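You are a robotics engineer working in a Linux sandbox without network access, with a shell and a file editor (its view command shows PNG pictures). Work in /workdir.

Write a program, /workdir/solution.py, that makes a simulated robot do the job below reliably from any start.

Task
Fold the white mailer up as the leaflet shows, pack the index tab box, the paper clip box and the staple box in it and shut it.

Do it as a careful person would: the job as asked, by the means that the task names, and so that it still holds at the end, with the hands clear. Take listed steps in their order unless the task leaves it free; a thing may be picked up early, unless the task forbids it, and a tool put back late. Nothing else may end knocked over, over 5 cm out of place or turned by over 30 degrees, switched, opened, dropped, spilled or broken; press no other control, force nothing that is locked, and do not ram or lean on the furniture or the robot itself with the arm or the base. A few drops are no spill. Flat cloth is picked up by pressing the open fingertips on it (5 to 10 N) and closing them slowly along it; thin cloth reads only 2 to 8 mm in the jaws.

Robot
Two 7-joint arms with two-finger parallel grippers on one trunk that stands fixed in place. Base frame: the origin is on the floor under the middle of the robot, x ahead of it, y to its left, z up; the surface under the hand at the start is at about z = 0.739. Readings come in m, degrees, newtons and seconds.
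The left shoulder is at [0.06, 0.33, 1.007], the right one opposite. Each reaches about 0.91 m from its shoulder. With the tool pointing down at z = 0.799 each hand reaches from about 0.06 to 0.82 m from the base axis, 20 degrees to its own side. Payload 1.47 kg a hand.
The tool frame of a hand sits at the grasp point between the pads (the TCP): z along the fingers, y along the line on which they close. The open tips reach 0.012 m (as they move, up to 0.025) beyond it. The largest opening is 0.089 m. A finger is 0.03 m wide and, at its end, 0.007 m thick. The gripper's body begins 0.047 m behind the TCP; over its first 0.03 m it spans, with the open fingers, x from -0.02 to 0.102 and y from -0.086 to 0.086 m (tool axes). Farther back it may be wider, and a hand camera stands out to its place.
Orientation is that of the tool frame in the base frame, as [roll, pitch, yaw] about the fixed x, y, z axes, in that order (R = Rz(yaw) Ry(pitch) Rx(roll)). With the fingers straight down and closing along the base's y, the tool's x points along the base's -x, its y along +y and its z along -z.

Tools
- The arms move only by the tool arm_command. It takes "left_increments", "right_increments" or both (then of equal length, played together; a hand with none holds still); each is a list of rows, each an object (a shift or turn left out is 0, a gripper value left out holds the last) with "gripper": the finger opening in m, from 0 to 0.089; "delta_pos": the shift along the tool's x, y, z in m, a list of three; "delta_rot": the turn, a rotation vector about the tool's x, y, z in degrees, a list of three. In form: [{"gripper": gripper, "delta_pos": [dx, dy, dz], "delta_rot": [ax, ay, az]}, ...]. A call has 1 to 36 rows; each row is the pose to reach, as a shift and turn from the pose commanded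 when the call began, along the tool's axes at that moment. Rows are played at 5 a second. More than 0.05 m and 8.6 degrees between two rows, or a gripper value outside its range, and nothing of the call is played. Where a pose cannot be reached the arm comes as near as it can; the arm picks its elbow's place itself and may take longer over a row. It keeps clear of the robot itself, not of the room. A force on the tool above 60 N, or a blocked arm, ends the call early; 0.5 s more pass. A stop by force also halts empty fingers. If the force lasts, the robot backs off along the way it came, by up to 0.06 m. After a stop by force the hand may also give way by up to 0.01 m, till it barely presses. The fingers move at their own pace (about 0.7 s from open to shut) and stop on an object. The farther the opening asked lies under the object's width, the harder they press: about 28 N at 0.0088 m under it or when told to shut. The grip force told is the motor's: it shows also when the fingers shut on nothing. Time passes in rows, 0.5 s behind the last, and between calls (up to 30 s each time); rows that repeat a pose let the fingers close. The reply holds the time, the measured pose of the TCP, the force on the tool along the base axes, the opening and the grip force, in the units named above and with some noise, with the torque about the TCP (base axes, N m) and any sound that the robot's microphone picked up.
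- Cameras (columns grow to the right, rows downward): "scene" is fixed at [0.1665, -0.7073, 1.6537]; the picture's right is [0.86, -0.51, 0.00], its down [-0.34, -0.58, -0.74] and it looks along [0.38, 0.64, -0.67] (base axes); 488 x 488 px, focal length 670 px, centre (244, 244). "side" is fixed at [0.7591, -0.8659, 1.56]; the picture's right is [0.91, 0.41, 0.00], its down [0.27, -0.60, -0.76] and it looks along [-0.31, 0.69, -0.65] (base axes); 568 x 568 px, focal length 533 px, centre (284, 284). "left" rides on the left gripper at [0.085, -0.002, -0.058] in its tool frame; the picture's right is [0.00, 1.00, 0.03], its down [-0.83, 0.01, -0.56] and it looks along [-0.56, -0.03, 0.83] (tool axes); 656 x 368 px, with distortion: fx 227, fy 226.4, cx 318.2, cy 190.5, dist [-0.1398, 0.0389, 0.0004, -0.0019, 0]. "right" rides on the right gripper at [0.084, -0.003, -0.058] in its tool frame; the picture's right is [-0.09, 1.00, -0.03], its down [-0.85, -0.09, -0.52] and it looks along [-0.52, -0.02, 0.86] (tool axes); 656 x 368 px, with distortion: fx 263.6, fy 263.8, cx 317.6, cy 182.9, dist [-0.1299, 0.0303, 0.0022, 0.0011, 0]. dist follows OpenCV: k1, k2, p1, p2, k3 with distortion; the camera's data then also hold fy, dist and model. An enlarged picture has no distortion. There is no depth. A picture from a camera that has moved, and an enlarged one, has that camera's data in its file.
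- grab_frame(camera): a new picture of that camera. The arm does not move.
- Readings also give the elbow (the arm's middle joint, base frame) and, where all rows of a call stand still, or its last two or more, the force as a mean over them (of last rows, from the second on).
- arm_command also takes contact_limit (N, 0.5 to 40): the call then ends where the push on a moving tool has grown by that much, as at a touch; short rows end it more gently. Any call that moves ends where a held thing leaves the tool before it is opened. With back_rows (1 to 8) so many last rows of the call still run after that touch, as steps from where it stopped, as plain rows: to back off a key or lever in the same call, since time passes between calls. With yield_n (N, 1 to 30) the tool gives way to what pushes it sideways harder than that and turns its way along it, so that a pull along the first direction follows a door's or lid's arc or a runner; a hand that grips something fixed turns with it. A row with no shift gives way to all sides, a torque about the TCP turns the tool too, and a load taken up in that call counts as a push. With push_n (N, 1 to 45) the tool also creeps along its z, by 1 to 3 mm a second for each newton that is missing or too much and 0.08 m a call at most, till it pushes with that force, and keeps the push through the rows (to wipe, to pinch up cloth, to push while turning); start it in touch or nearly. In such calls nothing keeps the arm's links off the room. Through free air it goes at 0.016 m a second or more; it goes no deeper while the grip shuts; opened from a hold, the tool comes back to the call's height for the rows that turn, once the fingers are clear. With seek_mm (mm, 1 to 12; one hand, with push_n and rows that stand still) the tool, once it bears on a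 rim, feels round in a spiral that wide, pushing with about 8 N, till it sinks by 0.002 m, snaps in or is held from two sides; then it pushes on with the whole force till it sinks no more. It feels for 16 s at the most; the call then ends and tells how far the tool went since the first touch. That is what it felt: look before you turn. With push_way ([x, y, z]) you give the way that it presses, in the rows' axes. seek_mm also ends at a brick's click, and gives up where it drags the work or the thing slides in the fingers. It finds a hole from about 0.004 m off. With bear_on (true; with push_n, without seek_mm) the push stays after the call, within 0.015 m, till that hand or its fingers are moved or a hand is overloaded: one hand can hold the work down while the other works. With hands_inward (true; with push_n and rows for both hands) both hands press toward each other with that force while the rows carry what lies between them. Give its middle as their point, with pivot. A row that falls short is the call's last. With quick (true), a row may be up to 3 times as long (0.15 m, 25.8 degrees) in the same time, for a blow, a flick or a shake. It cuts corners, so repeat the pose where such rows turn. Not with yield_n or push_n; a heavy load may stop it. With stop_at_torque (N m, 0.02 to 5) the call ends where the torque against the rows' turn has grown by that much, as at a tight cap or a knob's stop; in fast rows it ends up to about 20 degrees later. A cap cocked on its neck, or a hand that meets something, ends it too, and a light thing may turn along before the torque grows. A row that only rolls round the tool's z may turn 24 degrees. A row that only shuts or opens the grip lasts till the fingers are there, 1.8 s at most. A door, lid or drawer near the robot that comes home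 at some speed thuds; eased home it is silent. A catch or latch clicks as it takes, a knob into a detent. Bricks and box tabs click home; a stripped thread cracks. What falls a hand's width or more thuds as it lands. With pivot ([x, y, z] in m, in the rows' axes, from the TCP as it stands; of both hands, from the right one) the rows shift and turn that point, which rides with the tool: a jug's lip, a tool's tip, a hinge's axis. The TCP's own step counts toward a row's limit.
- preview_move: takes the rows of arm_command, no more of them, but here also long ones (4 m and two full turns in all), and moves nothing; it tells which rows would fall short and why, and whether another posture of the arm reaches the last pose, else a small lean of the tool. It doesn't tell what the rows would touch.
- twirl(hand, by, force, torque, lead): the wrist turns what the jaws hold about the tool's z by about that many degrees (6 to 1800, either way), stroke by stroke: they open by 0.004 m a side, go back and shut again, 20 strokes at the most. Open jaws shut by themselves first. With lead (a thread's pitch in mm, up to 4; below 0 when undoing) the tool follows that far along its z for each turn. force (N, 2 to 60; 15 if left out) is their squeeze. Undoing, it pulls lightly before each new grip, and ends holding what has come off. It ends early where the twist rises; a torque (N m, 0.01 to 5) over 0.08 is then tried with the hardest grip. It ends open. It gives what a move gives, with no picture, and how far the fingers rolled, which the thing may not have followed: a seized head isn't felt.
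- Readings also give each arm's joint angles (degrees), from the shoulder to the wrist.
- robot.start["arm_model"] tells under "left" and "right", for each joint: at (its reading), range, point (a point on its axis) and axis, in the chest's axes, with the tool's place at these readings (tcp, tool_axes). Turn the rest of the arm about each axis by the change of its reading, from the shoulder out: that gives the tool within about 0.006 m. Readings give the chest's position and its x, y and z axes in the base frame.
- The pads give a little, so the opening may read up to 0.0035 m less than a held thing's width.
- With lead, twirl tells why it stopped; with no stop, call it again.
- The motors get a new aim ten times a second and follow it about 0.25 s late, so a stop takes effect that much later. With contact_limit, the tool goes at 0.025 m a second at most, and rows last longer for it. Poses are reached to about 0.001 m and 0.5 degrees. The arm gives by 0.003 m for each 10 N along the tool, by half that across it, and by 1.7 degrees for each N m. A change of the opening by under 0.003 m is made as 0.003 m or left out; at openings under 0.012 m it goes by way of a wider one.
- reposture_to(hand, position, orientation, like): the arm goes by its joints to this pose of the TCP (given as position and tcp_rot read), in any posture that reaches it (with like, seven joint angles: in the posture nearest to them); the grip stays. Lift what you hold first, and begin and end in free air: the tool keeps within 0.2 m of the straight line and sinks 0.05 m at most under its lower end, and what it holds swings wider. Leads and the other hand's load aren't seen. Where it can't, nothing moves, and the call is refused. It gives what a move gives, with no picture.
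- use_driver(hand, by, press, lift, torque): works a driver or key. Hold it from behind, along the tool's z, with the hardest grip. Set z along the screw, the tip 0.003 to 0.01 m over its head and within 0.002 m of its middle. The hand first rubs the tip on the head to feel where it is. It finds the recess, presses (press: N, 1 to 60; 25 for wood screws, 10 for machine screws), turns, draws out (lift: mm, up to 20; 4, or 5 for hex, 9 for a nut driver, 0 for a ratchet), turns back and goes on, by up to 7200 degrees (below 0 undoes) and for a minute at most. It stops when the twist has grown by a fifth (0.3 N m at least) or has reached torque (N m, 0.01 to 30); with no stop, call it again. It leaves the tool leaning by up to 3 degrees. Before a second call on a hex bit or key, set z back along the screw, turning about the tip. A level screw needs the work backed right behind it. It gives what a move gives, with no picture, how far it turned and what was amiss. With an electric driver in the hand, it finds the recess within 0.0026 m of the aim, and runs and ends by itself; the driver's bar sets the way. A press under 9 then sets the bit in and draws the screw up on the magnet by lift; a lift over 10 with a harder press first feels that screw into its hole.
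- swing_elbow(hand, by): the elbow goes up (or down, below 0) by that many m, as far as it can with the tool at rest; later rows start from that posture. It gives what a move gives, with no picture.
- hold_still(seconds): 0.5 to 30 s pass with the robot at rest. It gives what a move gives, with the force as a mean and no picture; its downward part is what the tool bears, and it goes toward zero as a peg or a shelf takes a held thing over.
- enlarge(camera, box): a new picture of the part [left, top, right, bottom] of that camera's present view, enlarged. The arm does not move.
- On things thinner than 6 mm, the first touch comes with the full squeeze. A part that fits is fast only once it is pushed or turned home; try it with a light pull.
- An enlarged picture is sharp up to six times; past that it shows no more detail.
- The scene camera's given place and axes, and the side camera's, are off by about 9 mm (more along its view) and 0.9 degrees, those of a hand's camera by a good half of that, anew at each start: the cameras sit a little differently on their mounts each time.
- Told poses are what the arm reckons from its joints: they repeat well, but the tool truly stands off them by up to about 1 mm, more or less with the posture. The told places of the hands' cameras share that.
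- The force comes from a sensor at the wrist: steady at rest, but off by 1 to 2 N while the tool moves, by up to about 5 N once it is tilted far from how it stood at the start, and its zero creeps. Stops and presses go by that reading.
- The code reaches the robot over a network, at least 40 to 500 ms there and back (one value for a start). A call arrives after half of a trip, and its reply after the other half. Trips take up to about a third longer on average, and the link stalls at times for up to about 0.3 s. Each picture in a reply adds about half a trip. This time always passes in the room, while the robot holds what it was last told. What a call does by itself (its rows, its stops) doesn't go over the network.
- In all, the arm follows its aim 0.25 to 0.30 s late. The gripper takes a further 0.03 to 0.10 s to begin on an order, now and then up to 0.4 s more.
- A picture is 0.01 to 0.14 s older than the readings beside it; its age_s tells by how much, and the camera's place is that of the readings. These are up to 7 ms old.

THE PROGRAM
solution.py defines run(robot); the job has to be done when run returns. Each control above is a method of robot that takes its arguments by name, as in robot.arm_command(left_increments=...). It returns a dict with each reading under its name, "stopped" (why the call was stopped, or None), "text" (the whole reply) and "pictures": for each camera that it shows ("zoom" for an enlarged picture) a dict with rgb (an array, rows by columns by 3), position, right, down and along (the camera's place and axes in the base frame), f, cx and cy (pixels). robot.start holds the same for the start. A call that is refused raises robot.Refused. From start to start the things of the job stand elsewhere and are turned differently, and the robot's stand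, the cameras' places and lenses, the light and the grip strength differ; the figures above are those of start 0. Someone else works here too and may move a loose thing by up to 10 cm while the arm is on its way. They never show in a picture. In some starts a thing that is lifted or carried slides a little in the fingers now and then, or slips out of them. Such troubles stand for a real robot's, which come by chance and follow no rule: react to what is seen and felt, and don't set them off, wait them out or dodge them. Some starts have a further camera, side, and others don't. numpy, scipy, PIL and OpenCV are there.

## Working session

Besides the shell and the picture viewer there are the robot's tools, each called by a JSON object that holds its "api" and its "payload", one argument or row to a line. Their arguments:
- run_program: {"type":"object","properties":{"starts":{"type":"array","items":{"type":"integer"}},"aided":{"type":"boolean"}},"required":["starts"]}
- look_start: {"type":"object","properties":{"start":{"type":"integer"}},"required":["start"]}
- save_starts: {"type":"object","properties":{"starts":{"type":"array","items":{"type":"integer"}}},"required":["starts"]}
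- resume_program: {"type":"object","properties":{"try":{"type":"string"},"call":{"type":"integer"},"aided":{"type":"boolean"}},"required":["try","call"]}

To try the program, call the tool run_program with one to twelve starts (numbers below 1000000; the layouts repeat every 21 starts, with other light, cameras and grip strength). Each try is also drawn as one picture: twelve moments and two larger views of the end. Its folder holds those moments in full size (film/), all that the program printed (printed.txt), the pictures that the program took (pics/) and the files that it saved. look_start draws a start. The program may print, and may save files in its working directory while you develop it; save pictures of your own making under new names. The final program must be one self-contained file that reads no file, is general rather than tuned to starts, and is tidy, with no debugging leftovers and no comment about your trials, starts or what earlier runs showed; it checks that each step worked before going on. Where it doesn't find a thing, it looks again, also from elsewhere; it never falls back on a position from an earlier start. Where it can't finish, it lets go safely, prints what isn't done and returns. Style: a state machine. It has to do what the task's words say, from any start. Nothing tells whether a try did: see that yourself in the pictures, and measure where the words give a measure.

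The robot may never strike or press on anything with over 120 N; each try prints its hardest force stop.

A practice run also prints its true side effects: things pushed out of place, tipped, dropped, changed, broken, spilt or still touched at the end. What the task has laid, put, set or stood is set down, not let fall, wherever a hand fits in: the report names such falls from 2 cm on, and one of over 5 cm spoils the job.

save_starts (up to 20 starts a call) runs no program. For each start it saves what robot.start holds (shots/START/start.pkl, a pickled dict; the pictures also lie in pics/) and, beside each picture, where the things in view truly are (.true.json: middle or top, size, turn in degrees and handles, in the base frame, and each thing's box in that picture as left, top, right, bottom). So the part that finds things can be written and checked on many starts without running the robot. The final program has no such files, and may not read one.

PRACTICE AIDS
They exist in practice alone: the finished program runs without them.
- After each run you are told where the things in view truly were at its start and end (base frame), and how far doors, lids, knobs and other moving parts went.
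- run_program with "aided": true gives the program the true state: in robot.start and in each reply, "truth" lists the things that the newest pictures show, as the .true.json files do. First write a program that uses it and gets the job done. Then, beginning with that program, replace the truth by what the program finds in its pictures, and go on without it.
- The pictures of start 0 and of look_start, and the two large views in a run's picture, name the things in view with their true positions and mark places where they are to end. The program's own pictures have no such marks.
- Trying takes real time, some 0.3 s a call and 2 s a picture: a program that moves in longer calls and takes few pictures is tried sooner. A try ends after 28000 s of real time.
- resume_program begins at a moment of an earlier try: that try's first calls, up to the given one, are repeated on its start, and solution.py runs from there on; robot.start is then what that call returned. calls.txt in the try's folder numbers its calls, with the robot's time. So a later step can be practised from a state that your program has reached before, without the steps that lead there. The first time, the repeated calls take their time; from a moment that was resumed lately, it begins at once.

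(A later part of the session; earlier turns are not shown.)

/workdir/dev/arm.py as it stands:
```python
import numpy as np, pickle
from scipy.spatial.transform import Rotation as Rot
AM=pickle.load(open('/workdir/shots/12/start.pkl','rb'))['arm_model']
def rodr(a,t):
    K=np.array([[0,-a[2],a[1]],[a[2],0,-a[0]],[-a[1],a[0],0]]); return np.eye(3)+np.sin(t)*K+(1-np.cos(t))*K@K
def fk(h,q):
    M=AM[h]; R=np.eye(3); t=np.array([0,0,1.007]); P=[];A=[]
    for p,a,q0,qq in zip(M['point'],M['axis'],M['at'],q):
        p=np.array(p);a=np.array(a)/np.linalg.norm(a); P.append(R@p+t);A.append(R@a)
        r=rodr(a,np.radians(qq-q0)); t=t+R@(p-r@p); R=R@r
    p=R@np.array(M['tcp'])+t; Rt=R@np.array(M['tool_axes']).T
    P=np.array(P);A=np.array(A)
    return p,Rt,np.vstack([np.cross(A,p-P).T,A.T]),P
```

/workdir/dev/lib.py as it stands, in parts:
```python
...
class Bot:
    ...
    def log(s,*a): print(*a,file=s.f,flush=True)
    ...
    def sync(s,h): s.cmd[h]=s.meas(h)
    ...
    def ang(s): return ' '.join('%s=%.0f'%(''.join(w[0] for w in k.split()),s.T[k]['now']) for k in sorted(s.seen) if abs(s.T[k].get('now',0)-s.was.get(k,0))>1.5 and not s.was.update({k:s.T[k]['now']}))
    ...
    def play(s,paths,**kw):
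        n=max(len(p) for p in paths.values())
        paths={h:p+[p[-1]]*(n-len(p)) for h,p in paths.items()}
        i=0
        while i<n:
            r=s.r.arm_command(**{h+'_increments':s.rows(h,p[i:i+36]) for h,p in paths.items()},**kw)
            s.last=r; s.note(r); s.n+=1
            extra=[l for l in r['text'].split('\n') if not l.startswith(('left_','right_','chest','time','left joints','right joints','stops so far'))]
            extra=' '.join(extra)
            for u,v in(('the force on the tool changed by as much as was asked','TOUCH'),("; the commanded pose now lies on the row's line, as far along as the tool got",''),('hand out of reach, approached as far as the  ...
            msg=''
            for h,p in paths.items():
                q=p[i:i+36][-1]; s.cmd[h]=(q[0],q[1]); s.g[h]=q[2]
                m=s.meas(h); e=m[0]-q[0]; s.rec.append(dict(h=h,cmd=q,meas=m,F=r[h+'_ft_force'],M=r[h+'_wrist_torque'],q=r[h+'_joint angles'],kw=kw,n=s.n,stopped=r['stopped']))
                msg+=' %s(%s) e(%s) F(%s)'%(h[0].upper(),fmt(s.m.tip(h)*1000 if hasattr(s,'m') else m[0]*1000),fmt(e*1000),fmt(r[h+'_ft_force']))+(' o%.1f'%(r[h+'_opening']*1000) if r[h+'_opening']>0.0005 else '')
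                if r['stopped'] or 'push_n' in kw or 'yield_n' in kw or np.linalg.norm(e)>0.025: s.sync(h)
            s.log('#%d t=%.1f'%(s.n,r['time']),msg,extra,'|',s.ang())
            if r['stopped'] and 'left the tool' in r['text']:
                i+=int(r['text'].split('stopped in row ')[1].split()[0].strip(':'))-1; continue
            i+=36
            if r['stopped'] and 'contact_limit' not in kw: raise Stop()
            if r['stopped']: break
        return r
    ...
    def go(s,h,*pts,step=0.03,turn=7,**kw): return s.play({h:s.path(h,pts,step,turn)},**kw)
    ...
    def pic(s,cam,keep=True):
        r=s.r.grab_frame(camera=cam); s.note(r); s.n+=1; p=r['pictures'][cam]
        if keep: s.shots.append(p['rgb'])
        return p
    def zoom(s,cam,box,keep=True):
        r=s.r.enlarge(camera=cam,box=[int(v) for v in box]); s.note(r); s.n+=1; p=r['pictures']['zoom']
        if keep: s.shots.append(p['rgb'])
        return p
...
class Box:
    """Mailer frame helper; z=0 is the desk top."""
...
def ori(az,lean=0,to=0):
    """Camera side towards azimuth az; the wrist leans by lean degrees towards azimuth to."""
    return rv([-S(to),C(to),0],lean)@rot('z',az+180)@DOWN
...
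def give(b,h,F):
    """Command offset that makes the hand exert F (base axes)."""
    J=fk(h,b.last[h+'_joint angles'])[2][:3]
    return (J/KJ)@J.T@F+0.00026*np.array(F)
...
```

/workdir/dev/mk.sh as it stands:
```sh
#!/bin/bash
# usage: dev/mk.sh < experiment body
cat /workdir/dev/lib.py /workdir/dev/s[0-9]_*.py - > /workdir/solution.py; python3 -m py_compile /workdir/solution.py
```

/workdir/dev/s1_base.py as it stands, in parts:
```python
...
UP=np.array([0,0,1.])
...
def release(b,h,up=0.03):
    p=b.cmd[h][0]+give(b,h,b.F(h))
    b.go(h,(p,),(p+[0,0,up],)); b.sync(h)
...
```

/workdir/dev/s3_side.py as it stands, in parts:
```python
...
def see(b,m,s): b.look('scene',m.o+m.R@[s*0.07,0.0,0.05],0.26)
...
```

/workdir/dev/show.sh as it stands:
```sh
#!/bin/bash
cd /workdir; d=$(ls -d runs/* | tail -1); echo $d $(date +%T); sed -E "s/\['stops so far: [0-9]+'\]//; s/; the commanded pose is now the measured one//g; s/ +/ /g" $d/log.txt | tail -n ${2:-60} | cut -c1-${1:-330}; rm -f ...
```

View /tmp/m.png

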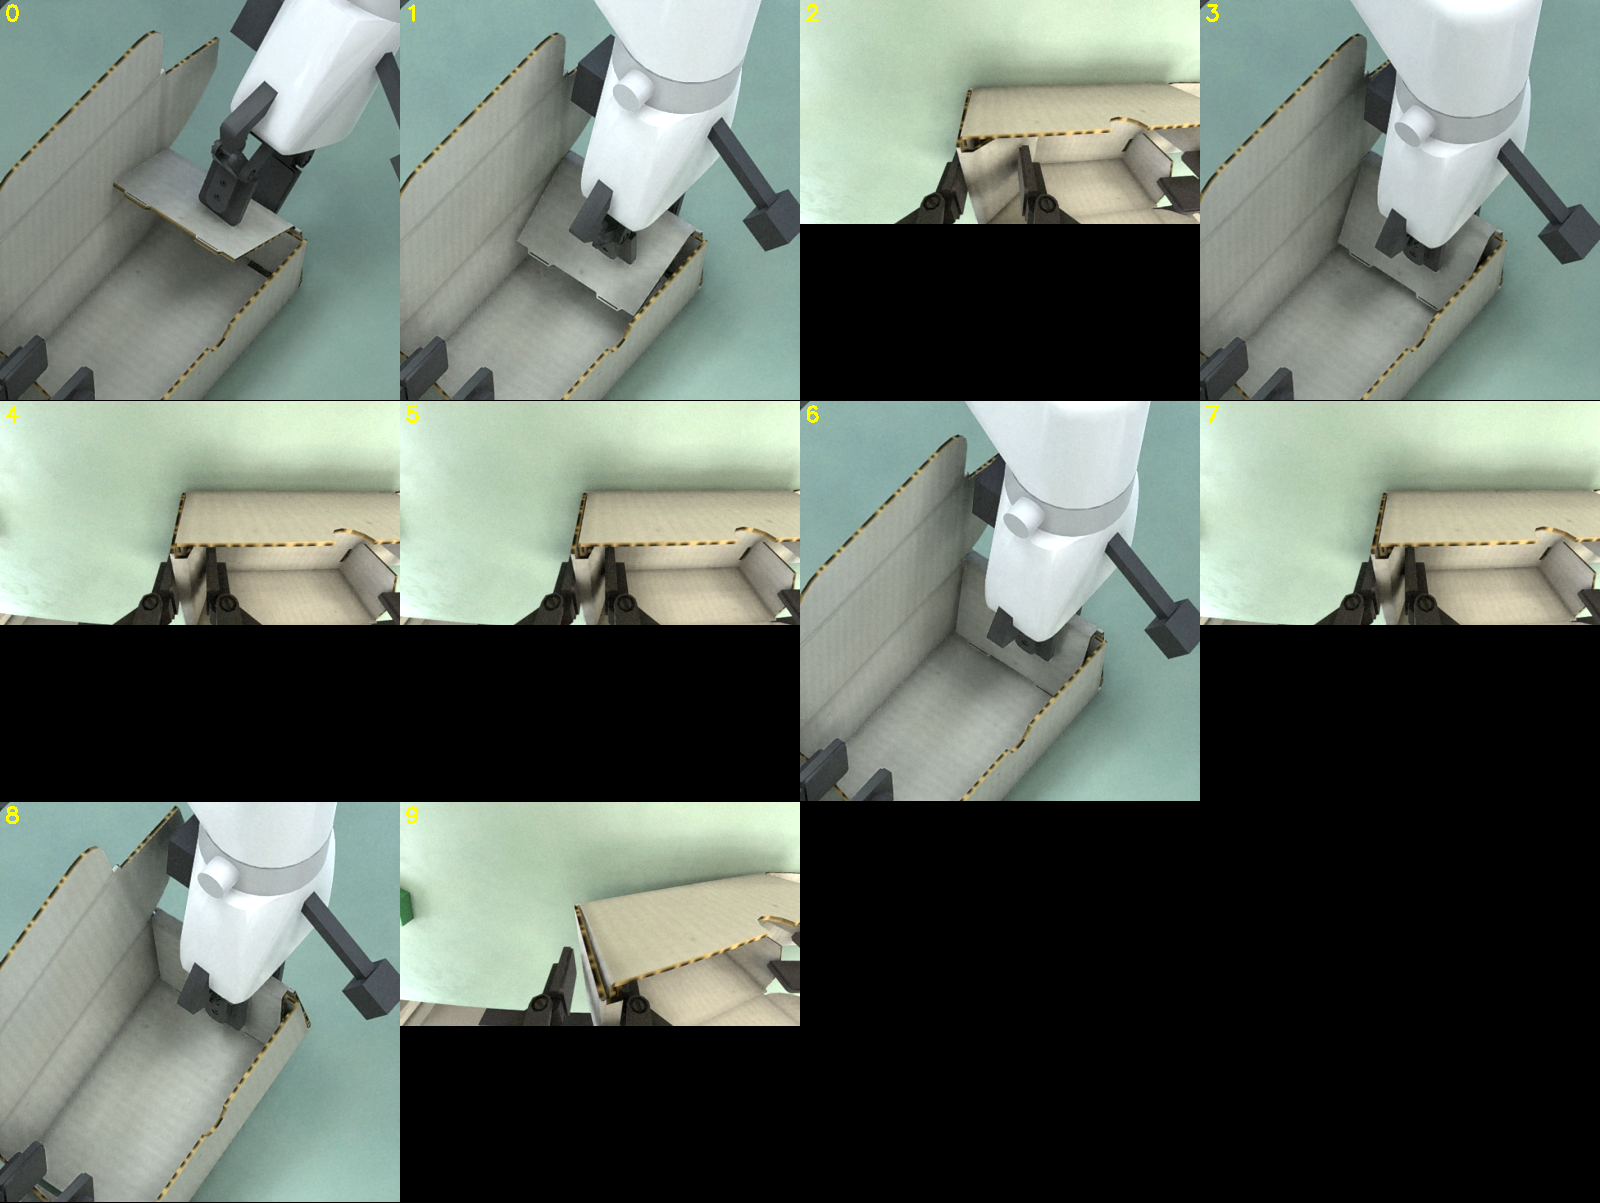

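```bash
cd /workdir && sed -i "s/ or np.linalg.norm(e)>0.025: s.sync(h)/ or 'now the measured' in r['text']: s.sync(h)/" dev/lib.py && sed -n 80,88p runs/043_start16/calls.txt | cut -c1-100 && dev/mk.sh <<'EOF'
def ex(b):
    b.pic('scene',False); m=Box(b); h='left'; s=1
    p,R=b.cmd[h]; b.cmd[h]=(p-np.array([0.0004,-0.0033,0.0068]),R)
    b.go(h,(p,None,0)); b.go(h,(p,None,0.036)); b.sync(h)
    R=ori(-90,7,-90)
    P=lambda x,z,g: m.P([x,-0.012,z],R,g)
    b.go(h,P(0.080,0.035,0.036),P(0.080,0.009,0.036)); b.pic(h)
    for i in range(4):
        o=b.last[h+'_opening'] if i else 0.03
        b.go(h,P(0.0945-o/2+0.003,0.009,0),P(0.0945-o/2+0.003,0.009,0)); o=b.last[h+'_opening']
        b.go(h,P(0.0945-o/2,0.009,o+0.005))
    b.go(h,(None,None,0.035)); b.go(h,P(0.085,0.09,0.035)); see(b,m,1); b.pic(h)
EOF
```

```text
80 161.2 s arm_command
81 161.3 s enlarge
82 162.8 s arm_command
83 163.0 s grab_frame
84 164.2 s arm_command
85 164.3 s grab_frame
86 165.4 s arm_command
87 165.5 s enlarge
88 165.7 s grab_frame
```

{"api": "resume_program", "payload": {
  "try": "043_start16",
  "call": 86,
  "aided": true
}}

```text
start 16: the program ran to its end; ended at 183 s after 18 calls; force stops 0; side effects: starter box left front ear is still touched; starter box flap is still touched; starter box left back ear is still touched; picture: runs/044_start16/film.png
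truly, at the start (base frame, m): white mailer middle [0.547, 0.064, 0.747], turned 75.0 degrees; index tab box middle [0.861, -0.062, 0.754], turned -39.0 degrees; white mailer inside top [0.543, 0.065, 0.749], turned 75.0 degrees; paper clip box middle [0.587, 0.354, 0.754], turned 56.0 degrees; staple box middle [0.793, -0.363, 0.754], turned -168.0 degrees; white mailer right outer wall middle [0.58, 0.185, 0.747], turned to -0.0 degrees (shut 90.0, open 0.0); white mailer right wall top middle [0.59, 0.22, 0.747], turned to 0.0 degrees (shut 90.0, open 0.0); white mailer right back ear middle [0.495, 0.196, 0.747], turned to 0.0 degrees (shut 90.0, open 0.0); white mailer right inner wall middle [0.599, 0.254, 0.747], turned to 0.0 degrees (shut 90.0, open 0.0); white mailer right front ear middle [0.659, 0.151, 0.747], turned to -0.0 degrees (shut 90.0, open 0.0); white mailer right lid wing middle [0.409, 0.211, 0.747], turned to 0.0 degrees (shut 90.0, open 0.0); white mailer back wall middle [0.463, 0.087, 0.747], turned to -0.0 degrees (shut 90.0, open 0.0); white mailer front wall middle [0.63, 0.041, 0.747], turned to 0.0 degrees (shut 90.0, open 0.0); white mailer left inner wall middle [0.495, -0.126, 0.747], turned to 0.0 degrees (shut 90.0, open 0.0); white mailer lid middle [0.381, 0.109, 0.747], turned to -0.0 degrees (shut 90.0, open 0.0); white mailer left wall top middle [0.504, -0.092, 0.747], turned to 0.0 degrees (shut 90.0, open 0.0)
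truly, at the end (base frame, m): white mailer middle [0.538, -0.002, 0.747], turned 87.0 degrees; index tab box middle [0.861, -0.062, 0.754], turned -39.0 degrees; white mailer inside top [0.534, -0.002, 0.749], turned 87.0 degrees; paper clip box middle [0.587, 0.354, 0.754], turned 56.0 degrees; staple box middle [0.793, -0.363, 0.754], turned -168.0 degrees; white mailer left front ear middle [0.567, -0.096, 0.78], turned to 83.2 degrees (shut 90.0, open 0.0); white mailer left back ear middle [0.505, -0.091, 0.777], turned to 88.7 degrees (shut 90.0, open 0.0); white mailer right inner wall middle [0.543, 0.1, 0.812], turned to 63.2 degrees (shut 90.0, open 0.0); white mailer right lid wing middle [0.499, 0.106, 0.864], turned to -0.7 degrees (shut 90.0, open 0.0); white mailer left lid wing middle [0.489, -0.106, 0.864], turned to 0.0 degrees (shut 90.0, open 0.0); white mailer left outer wall middle [0.532, -0.128, 0.748], turned to 0.6 degrees (shut 90.0, open 0.0); white mailer right wall top middle [0.544, 0.132, 0.801], turned to 51.7 degrees (shut 90.0, open 0.0); white mailer right front ear middle [0.575, 0.088, 0.78], turned to 86.6 degrees (shut 90.0, open 0.0); white mailer right outer wall middle [0.543, 0.112, 0.772], turned to 50.7 degrees (shut 90.0, open 0.0); white mailer right back ear middle [0.513, 0.09, 0.777], turned to 89.4 degrees (shut 90.0, open 0.0); white mailer left wall top middle [0.531, -0.163, 0.748], turned to 0.6 degrees (shut 90.0, open 0.0)
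truly, parts that move: white mailer right outer wall turns from 90 (shut) to 0 (open) degrees: -0 at the start, -0 to 92.4 on the way, 50.7 at the end; white mailer right wall top turns from 90 (shut) to 0 (open) degrees: 0 at the start, 0 to 91.5 on the way, 51.7 at the end; white mailer right back ear turns from 90 (shut) to 0 (open) degrees: 0 at the start, 0 to 107.4 on the way, 89.4 at the end; white mailer right inner wall turns from 90 (shut) to 0 (open) degrees: 0 at the start, 0 to 110.8 on the way, 63.2 at the end; white mailer right front ear turns from 90 (shut) to 0 (open) degrees: -0 at the start, -0 to 107.9 on the way, 86.6 at the end; white mailer right lid wing turns from 90 (shut) to 0 (open) degrees: 0 at the start, -0.7 to 1.5 on the way, -0.7 at the end; white mailer back wall turns from 90 (shut) to 0 (open) degrees: -0 at the start, -0 to 81.7 on the way, 81.7 at the end; white mailer front wall turns from 90 (shut) to 0 (open) degrees: 0 at the start, 0 to 84.1 on the way, 84.1 at the end
```

```bash
cd /workdir && dev/show.sh 200 30
```

```text
runs/044_start16 18:17:01
#2 t=166.5 L(86.5 -11.8 37.3) e(-0.4 -0.1 0.4) F(-0.6 1.6 0.8) o18.4 | lbe=88 lfe=82 rbe=90 rfe=89 riw=74 row=89 rwt=90
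#3 t=167.6 L(86.7 -12.0 38.5) e(-0.2 -0.2 0.8) F(-0.1 -0.8 0.9) o36.4 | riw=61 rwt=88
#4 t=168.8 L(80.0 -11.9 8.2) e(-0.1 -0.1 -0.8) F(-1.0 -0.4 0.1) o36.0 | fw=84 riw=68 rwt=90
#6 t=170.2 L(84.6 -12.4 8.5) e(0.6 2.2 0.2) F(-0.5 3.6 2.0) o21.6 | riw=90 rwt=79
#7 t=171.6 L(83.8 -11.5 8.3) e(-0.6 0.1 -0.7) F(0.4 -1.1 -0.8) o26.4 | riw=86
#8 t=173.1 L(86.8 -12.2 8.0) e(0.4 2.6 -0.2) F(-1.7 3.6 1.2) o16.3 | riw=102 rwt=72
#9 t=174.5 L(87.0 -11.8 8.5) e(-0.0 0.6 -0.5) F(0.1 0.0 -0.2) o21.6 | riw=108 rwt=70
#10 t=175.8 L(89.1 -12.4 8.7) e(0.7 2.3 0.3) F(-0.1 3.1 1.4) o9.2 | lbe=90 lfe=84 riw=111
#11 t=177.3 L(89.6 -11.7 8.7) e(-0.2 -0.4 -0.3) F(0.4 -0.7 -0.2) o14.5 | riw=109
#12 t=178.6 L(89.3 -11.8 8.6) e(-0.1 -0.9 0.2) F(0.3 -2.3 1.0) o9.2 | riw=111
#13 t=179.7 L(89.7 -11.7 8.2) e(-0.4 -0.3 -0.7) F(0.1 -0.7 -0.6) o14.5 | riw=109
#14 t=180.8 L(89.9 -12.3 9.3) e(0.2 -0.1 -0.3) F(0.3 -0.6 -0.4) o35.5 | riw=99
#15 t=182.1 L(85.5 -10.8 88.9) e(-1.2 0.4 -1.1) F(-0.1 0.0 0.1) o35.2 | rfe=87 riw=63 row=51 rwt=52
 pic 1 
```

View /tmp/m.png

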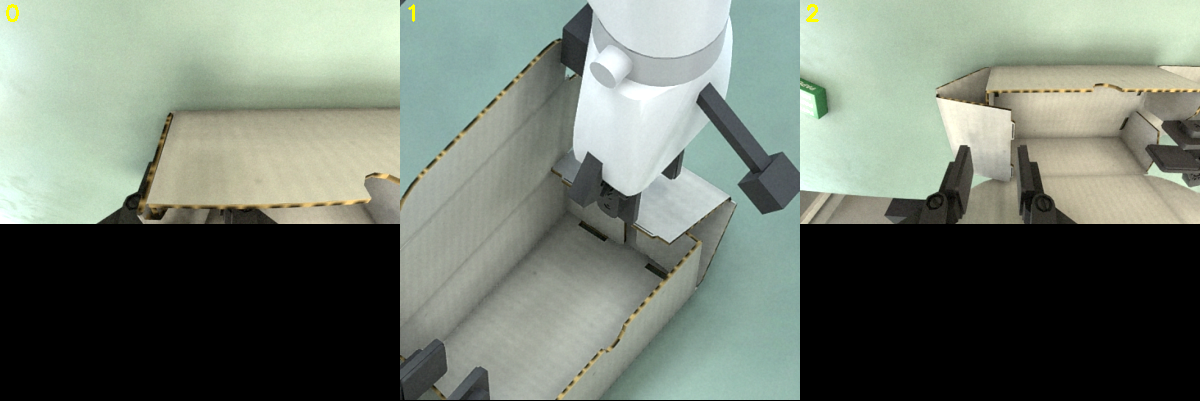

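```bash
cd /workdir && dev/mk.sh <<'EOF'
def ex(b):
    b.pic('scene',False); m=Box(b); h='left'; s=1
    R=ori(-90,7,-90); b.g[h]=0.0145
    P=lambda x,z,g: m.P([x,-0.012,z],R,g)
    b.go(h,P(0.09,0.025,0.0145)); b.go(h,P(0.0897,0.025,0.008),P(0.0897,0.025,0.008))
    p=b.cmd[h][0]
    for f in(10,20,30,40,50): b.go(h,(p+give(b,h,[0,0,-f]),),step=0.004); b.log(b.last[h+'_grasp_force'])
    release(b,h,0)
    b.go(h,(None,None,0.035)); b.go(h,P(0.085,0.09,0.035)); see(b,m,1); b.pic(h)
EOF
```

```text
(no output)
```

{"api": "resume_program", "payload": {
  "try": "044_start16",
  "call": 99,
  "aided": true
}}

```text
start 16: the program ran to its end; ended at 192 s after 14 calls; force stops 0; side effects: starter box left front ear is still touched; starter box left back ear is still touched; picture: runs/045_start16/film.png
truly, at the start (base frame, m): white mailer middle [0.547, 0.064, 0.747], turned 75.0 degrees; index tab box middle [0.861, -0.062, 0.754], turned -39.0 degrees; white mailer inside top [0.543, 0.065, 0.749], turned 75.0 degrees; paper clip box middle [0.587, 0.354, 0.754], turned 56.0 degrees; staple box middle [0.793, -0.363, 0.754], turned -168.0 degrees; white mailer right outer wall middle [0.58, 0.185, 0.747], turned to -0.0 degrees (shut 90.0, open 0.0); white mailer right wall top middle [0.59, 0.22, 0.747], turned to 0.0 degrees (shut 90.0, open 0.0); white mailer right back ear middle [0.495, 0.196, 0.747], turned to 0.0 degrees (shut 90.0, open 0.0); white mailer right inner wall middle [0.599, 0.254, 0.747], turned to 0.0 degrees (shut 90.0, open 0.0); white mailer right front ear middle [0.659, 0.151, 0.747], turned to -0.0 degrees (shut 90.0, open 0.0); white mailer right lid wing middle [0.409, 0.211, 0.747], turned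 to 0.0 degrees (shut 90.0, open 0.0); white mailer back wall middle [0.463, 0.087, 0.747], turned to -0.0 degrees (shut 90.0, open 0.0); white mailer front wall middle [0.63, 0.041, 0.747], turned to 0.0 degrees (shut 90.0, open 0.0); white mailer left inner wall middle [0.495, -0.126, 0.747], turned to 0.0 degrees (shut 90.0, open 0.0); white mailer lid middle [0.381, 0.109, 0.747], turned to -0.0 degrees (shut 90.0, open 0.0); white mailer left wall top middle [0.504, -0.092, 0.747], turned to 0.0 degrees (shut 90.0, open 0.0)
truly, at the end (base frame, m): white mailer middle [0.536, 0.002, 0.749], turned 89.0 degrees; index tab box middle [0.861, -0.062, 0.754], turned -39.0 degrees; white mailer inside top [0.532, 0.002, 0.75], turned 89.0 degrees; paper clip box middle [0.587, 0.354, 0.754], turned 56.0 degrees; staple box middle [0.793, -0.363, 0.754], turned -168.0 degrees; white mailer left back ear middle [0.505, -0.09, 0.777], turned to 83.7 degrees (shut 90.0, open 0.0); white mailer left front ear middle [0.567, -0.094, 0.78], turned to 76.9 degrees (shut 90.0, open 0.0); white mailer right inner wall middle [0.538, 0.103, 0.815], turned to 64.0 degrees (shut 90.0, open 0.0); white mailer left lid wing middle [0.49, -0.105, 0.864], turned to 0.0 degrees (shut 90.0, open 0.0); white mailer right lid wing middle [0.494, 0.107, 0.867], turned to -0.7 degrees (shut 90.0, open 0.0); white mailer left outer wall middle [0.533, -0.124, 0.747], turned to 0.9 degrees (shut 90.0, open 0.0); white mailer right front ear middle [0.57, 0.092, 0.783], turned to 86.6 degrees (shut 90.0, open 0.0); white mailer right wall top middle [0.538, 0.135, 0.804], turned to 51.4 degrees (shut 90.0, open 0.0); white mailer left wall top middle [0.533, -0.16, 0.747], turned to 0.6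 degrees (shut 90.0, open 0.0); white mailer right outer wall middle [0.538, 0.116, 0.776], turned to 50.7 degrees (shut 90.0, open 0.0); white mailer right back ear middle [0.509, 0.092, 0.78], turned to 89.2 degrees (shut 90.0, open 0.0)
truly, parts that move: white mailer right outer wall turns from 90 (shut) to 0 (open) degrees: -0 at the start, -0 to 90 on the way, 50.7 at the end; white mailer right wall top turns from 90 (shut) to 0 (open) degrees: 0 at the start, 0 to 90.8 on the way, 51.4 at the end; white mailer right back ear turns from 90 (shut) to 0 (open) degrees: 0 at the start, 0 to 89.2 on the way, 89.2 at the end; white mailer right inner wall turns from 90 (shut) to 0 (open) degrees: 0 at the start, 0 to 110.8 on the way, 64 at the end; white mailer right front ear turns from 90 (shut) to 0 (open) degrees: -0 at the start, -0 to 89.5 on the way, 86.6 at the end; white mailer right lid wing turns from 90 (shut) to 0 (open) degrees: 0 at the start, -0.7 to 0 on the way, -0.7 at the end; white mailer back wall turns from 90 (shut) to 0 (open) degrees: -0 at the start, -0 to 91.2 on the way, 91.2 at the end; white mailer front wall turns from 90 (shut) to 0 (open) degrees: 0 at the start, 0 to 85 on the way, 85 at the end
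```

```bash
cd /workdir && dev/show.sh 200 30
```

```text
runs/045_start16 18:18:16
#2 t=180.8 L(89.6 -12.6 25.3) e(0.7 -0.4 0.3) F(0.5 -2.4 -2.4) o14.8 | fw=84 lbe=93 lfe=87 low=6 rfe=90 riw=109 row=90 rwt=69
#3 t=182.1 L(89.9 -12.1 24.2) e(0.1 -0.1 -0.7) F(0.4 -2.8 -0.1) o12.8 | 
#4 t=183.2 L(91.5 -10.5 19.2) e(1.0 0.7 0.4) F(1.9 -0.7 0.0) o11.6 | lbe=91 lfe=84 low=4
8.7
#5 t=184.3 L(92.7 -8.7 14.2) e(1.7 0.9 1.4) F(2.4 1.2 0.4) o11.2 | lbe=88 lfe=82
7.8
#6 t=185.4 L(93.8 -5.8 8.0) e(1.3 1.1 1.0) F(3.1 0.9 1.0) o11.6 | lbe=85 lfe=78 low=1
8.1
#7 t=186.5 L(93.9 -5.8 7.9) e(3.7 0.0 6.7) F(2.2 1.0 8.8) o11.6 | 
7.9
#8 t=187.6 L(93.9 -5.8 7.7) e(5.8 -1.2 12.5) F(1.6 2.3 17.6) o11.6 | 
7.5
#9 t=188.7 L(94.5 -5.8 7.8) e(0.5 -0.5 1.9) F(-0.5 0.3 3.6) o10.0 | riw=111
#10 t=189.8 L(95.5 -5.1 7.1) e(-0.5 1.2 -1.2) F(-0.9 -0.7 0.2) o34.8 | riw=100
#11 t=191.1 L(86.3 -11.5 88.1) e(-0.3 1.4 -1.8) F(-0.1 0.1 0.0) o34.3 | l=6 rfe=87 riw=64 row=51 rwt=51
 pic 0 rbe=89
```

View /tmp/m.png

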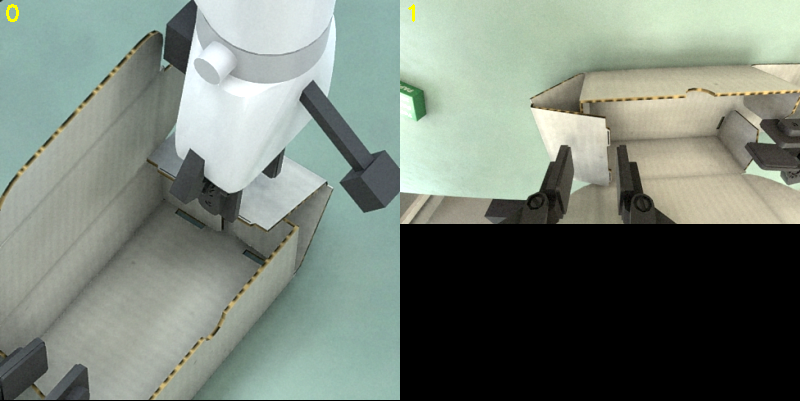

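```bash
cd /workdir && dev/mk.sh <<'EOF'
def ex(b):
    b.pic('scene',False); m=Box(b); h='left'; s=1
    R=ori(-90,7,-90); b.g[h]=0
    P=lambda x,z,g: m.P([x,-0.012,z],R,g)
    p=b.cmd[h][0]
    for f in(12,24,36,46): b.go(h,(p+give(b,h,[0,0,-f]),),step=0.004); b.log(b.last[h+'_grasp_force'])
    b.zoom('right',[250,110,390,220])
    release(b,h,0)
    b.go(h,(None,None,0.035)); b.zoom('right',[250,110,390,220]); b.go(h,P(0.085,0.09,0.035)); see(b,m,1); b.pic(h)
EOF
```

```text
(no output)
```

{"api": "resume_program", "payload": {
  "try": "044_start16",
  "call": 98,
  "aided": true
}}

```text
start 16: the program ran to its end; ended at 189 s after 13 calls; force stops 0; side effects: starter box left front ear is still touched; starter box left back ear is still touched; picture: runs/046_start16/film.png
truly, at the start (base frame, m): white mailer middle [0.547, 0.064, 0.747], turned 75.0 degrees; index tab box middle [0.861, -0.062, 0.754], turned -39.0 degrees; white mailer inside top [0.543, 0.065, 0.749], turned 75.0 degrees; paper clip box middle [0.587, 0.354, 0.754], turned 56.0 degrees; staple box middle [0.793, -0.363, 0.754], turned -168.0 degrees; white mailer right outer wall middle [0.58, 0.185, 0.747], turned to -0.0 degrees (shut 90.0, open 0.0); white mailer right wall top middle [0.59, 0.22, 0.747], turned to 0.0 degrees (shut 90.0, open 0.0); white mailer right back ear middle [0.495, 0.196, 0.747], turned to 0.0 degrees (shut 90.0, open 0.0); white mailer right inner wall middle [0.599, 0.254, 0.747], turned to 0.0 degrees (shut 90.0, open 0.0); white mailer right front ear middle [0.659, 0.151, 0.747], turned to -0.0 degrees (shut 90.0, open 0.0); white mailer right lid wing middle [0.409, 0.211, 0.747], turned to 0.0 degrees (shut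 90.0, open 0.0); white mailer back wall middle [0.463, 0.087, 0.747], turned to -0.0 degrees (shut 90.0, open 0.0); white mailer front wall middle [0.63, 0.041, 0.747], turned to 0.0 degrees (shut 90.0, open 0.0); white mailer left inner wall middle [0.495, -0.126, 0.747], turned to 0.0 degrees (shut 90.0, open 0.0); white mailer lid middle [0.381, 0.109, 0.747], turned to -0.0 degrees (shut 90.0, open 0.0); white mailer left wall top middle [0.504, -0.092, 0.747], turned to 0.0 degrees (shut 90.0, open 0.0)
truly, at the end (base frame, m): white mailer middle [0.538, -0.002, 0.747], turned 87.0 degrees; index tab box middle [0.861, -0.062, 0.754], turned -39.0 degrees; white mailer inside top [0.534, -0.001, 0.749], turned 87.0 degrees; paper clip box middle [0.587, 0.354, 0.754], turned 56.0 degrees; staple box middle [0.793, -0.363, 0.754], turned -168.0 degrees; white mailer right wall top middle [0.543, 0.088, 0.813], turned to 71.7 degrees (shut 90.0, open 0.0); white mailer left front ear middle [0.567, -0.096, 0.781], turned to 83.4 degrees (shut 90.0, open 0.0); white mailer left back ear middle [0.505, -0.09, 0.778], turned to 89.0 degrees (shut 90.0, open 0.0); white mailer right lid wing middle [0.497, 0.107, 0.864], turned to -0.7 degrees (shut 90.0, open 0.0); white mailer left lid wing middle [0.487, -0.105, 0.864], turned to 0.0 degrees (shut 90.0, open 0.0); white mailer right inner wall middle [0.543, 0.085, 0.782], turned to 107.3 degrees (shut 90.0, open 0.0); white mailer left outer wall middle [0.532, -0.127, 0.748], turned to 0.5 degrees (shut 90.0, open 0.0); white mailer right outer wall middle [0.543, 0.092, 0.78], turned to 89.9 degrees (shut 90.0, open 0.0); white mailer right front ear middle [0.576, 0.087, 0.781], turned to 89.5 degrees (shut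 90.0, open 0.0); white mailer right back ear middle [0.513, 0.09, 0.778], turned to 89.5 degrees (shut 90.0, open 0.0); white mailer left wall top middle [0.53, -0.163, 0.748], turned to 0.6 degrees (shut 90.0, open 0.0)
truly, parts that move: white mailer right outer wall turns from 90 (shut) to 0 (open) degrees: -0 at the start, -0 to 90 on the way, 89.9 at the end; white mailer right wall top turns from 90 (shut) to 0 (open) degrees: 0 at the start, 0 to 90.8 on the way, 71.7 at the end; white mailer right back ear turns from 90 (shut) to 0 (open) degrees: 0 at the start, 0 to 89.5 on the way, 89.5 at the end; white mailer right inner wall turns from 90 (shut) to 0 (open) degrees: 0 at the start, 0 to 110.8 on the way, 107.3 at the end; white mailer right front ear turns from 90 (shut) to 0 (open) degrees: -0 at the start, -0 to 89.5 on the way, 89.5 at the end; white mailer right lid wing turns from 90 (shut) to 0 (open) degrees: 0 at the start, -0.7 to 0 on the way, -0.7 at the end; white mailer back wall turns from 90 (shut) to 0 (open) degrees: -0 at the start, -0 to 91.2 on the way, 91.2 at the end; white mailer front wall turns from 90 (shut) to 0 (open) degrees: 0 at the start, 0 to 84.1 on the way, 84.1 at the end
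```

```bash
cd /workdir && dev/show.sh 200 30
```

```text
runs/046_start16 18:23:13
#2 t=179.9 L(90.4 -11.7 8.5) e(2.9 -1.4 7.2) F(-0.3 -1.7 11.7) o9.2 | fw=84 lbe=89 lfe=84 rfe=90 riw=111 row=90 rwt=69
25.8
#3 t=181.0 L(90.3 -11.7 8.5) e(5.7 -2.8 14.4) F(-0.1 -2.6 21.8) o9.2 | 
26.4
#4 t=182.1 L(90.4 -11.6 8.5) e(8.5 -4.0 21.6) F(1.3 -3.0 31.2) o9.2 | 
25.9
#5 t=183.3 L(90.3 -11.7 8.4) e(10.8 -5.2 27.5) F(-0.2 -2.5 40.0) o9.2 | 
26.2
#7 t=184.7 L(90.6 -11.6 8.3) e(1.3 1.5 3.2) F(-1.0 -0.1 5.5) o9.2 | rbe=90
#8 t=186.4 L(90.8 -11.7 8.9) e(0.0 0.2 0.1) F(0.0 0.0 0.0) o35.2 | riw=108 rwt=71
#10 t=187.9 L(84.6 -10.7 86.0) e(-1.1 -0.4 -4.0) F(0.0 0.0 -0.2) o35.2 | 
 pic 2 l=6
```

View /tmp/m.png

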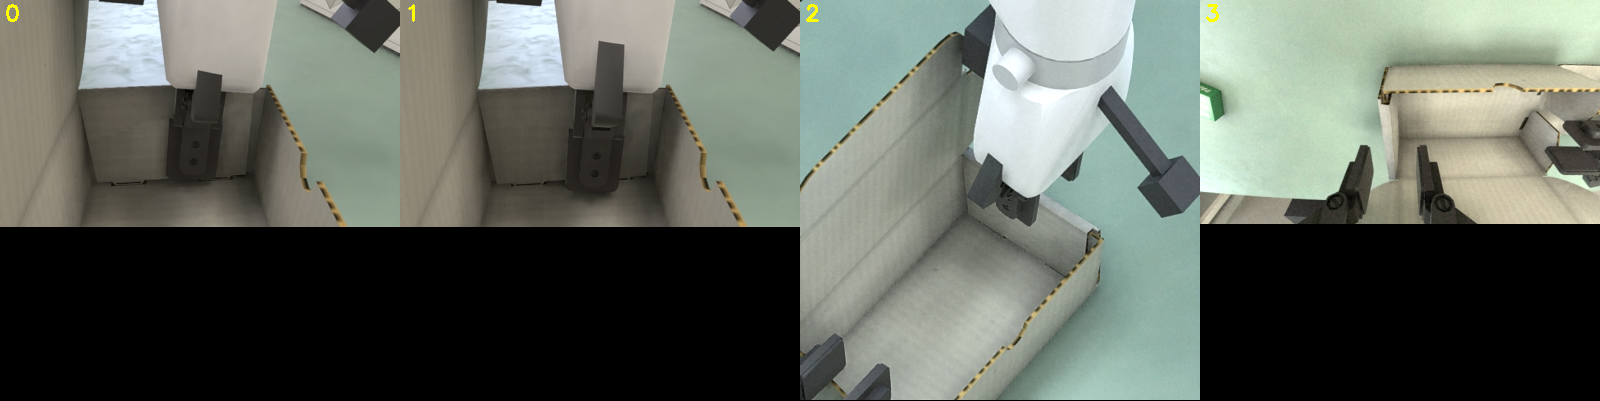

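```bash
cd /workdir && dev/mk.sh <<'EOF'
def ex(b):
    b.pic('scene',False); m=Box(b); h='left'; s=1
    R=ori(-90,7,-90); b.g[h]=0.035
    P=lambda x,z,g: m.P([x,-0.012,z],R,g)
    p=b.cmd['right'][0]; b.go('right',(p-UP*0.0012,None,0.026),(p-UP*0.0025,None,0.021))
    b.pic('scene',False); b.log(b.ang())
    b.go(h,P(0.088,0.085,0),P(0.088,0.075,0)); b.go(h,P(0.088,0.071,0))
    p=b.cmd[h][0]
    for f in(8,16,24,34): b.go(h,(p+give(b,h,[0,0,-f]),),step=0.004)
    b.zoom('right',[250,110,390,220])
    release(b,h,0.04)
    release(b,'right',0.03); see(b,m,1); b.pic(h); b.pic('right')
EOF
```

```text
(no output)
```

{"api": "resume_program", "payload": {
  "try": "046_start16",
  "call": 108,
  "aided": true
}}

```text
start 16: the program ran to its end; ended at 200 s after 16 calls; force stops 0; side effects: starter box left dust is still touched; picture: runs/047_start16/film.png
truly, at the start (base frame, m): white mailer middle [0.547, 0.064, 0.747], turned 75.0 degrees; index tab box middle [0.861, -0.062, 0.754], turned -39.0 degrees; white mailer inside top [0.543, 0.065, 0.749], turned 75.0 degrees; paper clip box middle [0.587, 0.354, 0.754], turned 56.0 degrees; staple box middle [0.793, -0.363, 0.754], turned -168.0 degrees; white mailer right outer wall middle [0.58, 0.185, 0.747], turned to -0.0 degrees (shut 90.0, open 0.0); white mailer right wall top middle [0.59, 0.22, 0.747], turned to 0.0 degrees (shut 90.0, open 0.0); white mailer right back ear middle [0.495, 0.196, 0.747], turned to 0.0 degrees (shut 90.0, open 0.0); white mailer right inner wall middle [0.599, 0.254, 0.747], turned to 0.0 degrees (shut 90.0, open 0.0); white mailer right front ear middle [0.659, 0.151, 0.747], turned to -0.0 degrees (shut 90.0, open 0.0); white mailer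 right lid wing middle [0.409, 0.211, 0.747], turned to 0.0 degrees (shut 90.0, open 0.0); white mailer back wall middle [0.463, 0.087, 0.747], turned to -0.0 degrees (shut 90.0, open 0.0); white mailer front wall middle [0.63, 0.041, 0.747], turned to 0.0 degrees (shut 90.0, open 0.0); white mailer left inner wall middle [0.495, -0.126, 0.747], turned to 0.0 degrees (shut 90.0, open 0.0); white mailer lid middle [0.381, 0.109, 0.747], turned to -0.0 degrees (shut 90.0, open 0.0); white mailer left wall top middle [0.504, -0.092, 0.747], turned to 0.0 degrees (shut 90.0, open 0.0)
truly, at the end (base frame, m): white mailer middle [0.536, -0.001, 0.747], turned 86.0 degrees; index tab box middle [0.861, -0.062, 0.754], turned -39.0 degrees; white mailer inside top [0.532, 0.0, 0.749], turned 86.0 degrees; paper clip box middle [0.587, 0.354, 0.754], turned 56.0 degrees; staple box middle [0.793, -0.363, 0.754], turned -168.0 degrees; white mailer left lid wing middle [0.483, -0.103, 0.865], turned to 0.0 degrees (shut 90.0, open 0.0); white mailer right lid wing middle [0.497, 0.108, 0.864], turned to -0.7 degrees (shut 90.0, open 0.0); white mailer right wall top middle [0.543, 0.089, 0.812], turned to 93.8 degrees (shut 90.0, open 0.0); white mailer left front ear middle [0.561, -0.095, 0.779], turned to 82.8 degrees (shut 90.0, open 0.0); white mailer left back ear middle [0.501, -0.089, 0.778], turned to 88.6 degrees (shut 90.0, open 0.0); white mailer right inner wall middle [0.542, 0.086, 0.78], turned to 85.5 degrees (shut 90.0, open 0.0); white mailer right outer wall middle [0.543, 0.093, 0.78], turned to 89.6 degrees (shut 90.0, open 0.0); white mailer right front ear middle [0.574, 0.087, 0.779], turned to 89.5 degrees (shut 90.0, open 0.0); white mailer left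 outer wall middle [0.528, -0.126, 0.748], turned to 0.4 degrees (shut 90.0, open 0.0); white mailer lid middle [0.49, 0.003, 0.864], turned to 5.9 degrees (shut 90.0, open 0.0); white mailer right back ear middle [0.513, 0.091, 0.778], turned to 89.5 degrees (shut 90.0, open 0.0)
truly, parts that move: white mailer right outer wall turns from 90 (shut) to 0 (open) degrees: -0 at the start, -0 to 90 on the way, 89.6 at the end; white mailer right wall top turns from 90 (shut) to 0 (open) degrees: 0 at the start, 0 to 94.8 on the way, 93.8 at the end; white mailer right back ear turns from 90 (shut) to 0 (open) degrees: 0 at the start, 0 to 89.5 on the way, 89.5 at the end; white mailer right inner wall turns from 90 (shut) to 0 (open) degrees: 0 at the start, 0 to 110.7 on the way, 85.5 at the end; white mailer right front ear turns from 90 (shut) to 0 (open) degrees: -0 at the start, -0 to 89.5 on the way, 89.5 at the end; white mailer right lid wing turns from 90 (shut) to 0 (open) degrees: 0 at the start, -0.7 to 0 on the way, -0.7 at the end; white mailer back wall turns from 90 (shut) to 0 (open) degrees: -0 at the start, -0 to -0 on the way, -0 at the end; white mailer front wall turns from 90 (shut) to 0 (open) degrees: 0 at the start, 0 to 84.1 on the way, 84.1 at the end
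```

```bash
cd /workdir && dev/show.sh 200 30
```

```text
runs/047_start16 18:24:14
#2 t=189.2 R(-74.0 0.1 68.2) e(-0.4 -0.2 0.2) F(-1.1 1.8 13.1) o19.6 | lbe=90 lfe=83 rbe=90 rfe=90 riw=107 row=90 rwt=72

#4 t=190.6 L(87.7 -13.2 74.7) e(1.3 -0.5 -0.3) F(0.3 0.1 0.2) | 
#5 t=191.5 L(87.5 -13.3 71.3) e(1.3 -0.7 0.3) F(0.1 -0.3 0.2) | 
#6 t=192.6 L(87.5 -12.3 70.2) e(2.0 -1.4 4.1) F(-1.1 -0.4 5.7) | riw=100 rwt=79
#7 t=193.7 L(87.5 -12.3 69.7) e(3.5 -2.2 8.7) F(-0.2 -0.9 10.6) heard: click, click | riw=99 rwt=80
#8 t=194.8 L(87.3 -12.4 69.4) e(5.0 -3.1 13.3) F(-1.1 -0.7 17.1) | 
#9 t=195.9 L(87.2 -12.4 67.8) e(7.1 -4.3 18.0) F(-0.5 -1.3 23.5) | riw=86 rwt=95
#11 t=197.4 L(87.9 -10.1 104.7) e(0.8 -0.1 0.1) F(0.3 0.0 -0.4) | 
#12 t=198.8 R(-72.1 1.3 99.0) e(-1.8 -1.2 -5.8) F(-1.1 2.0 0.6) o21.9 | l=6
 pic 1 
```

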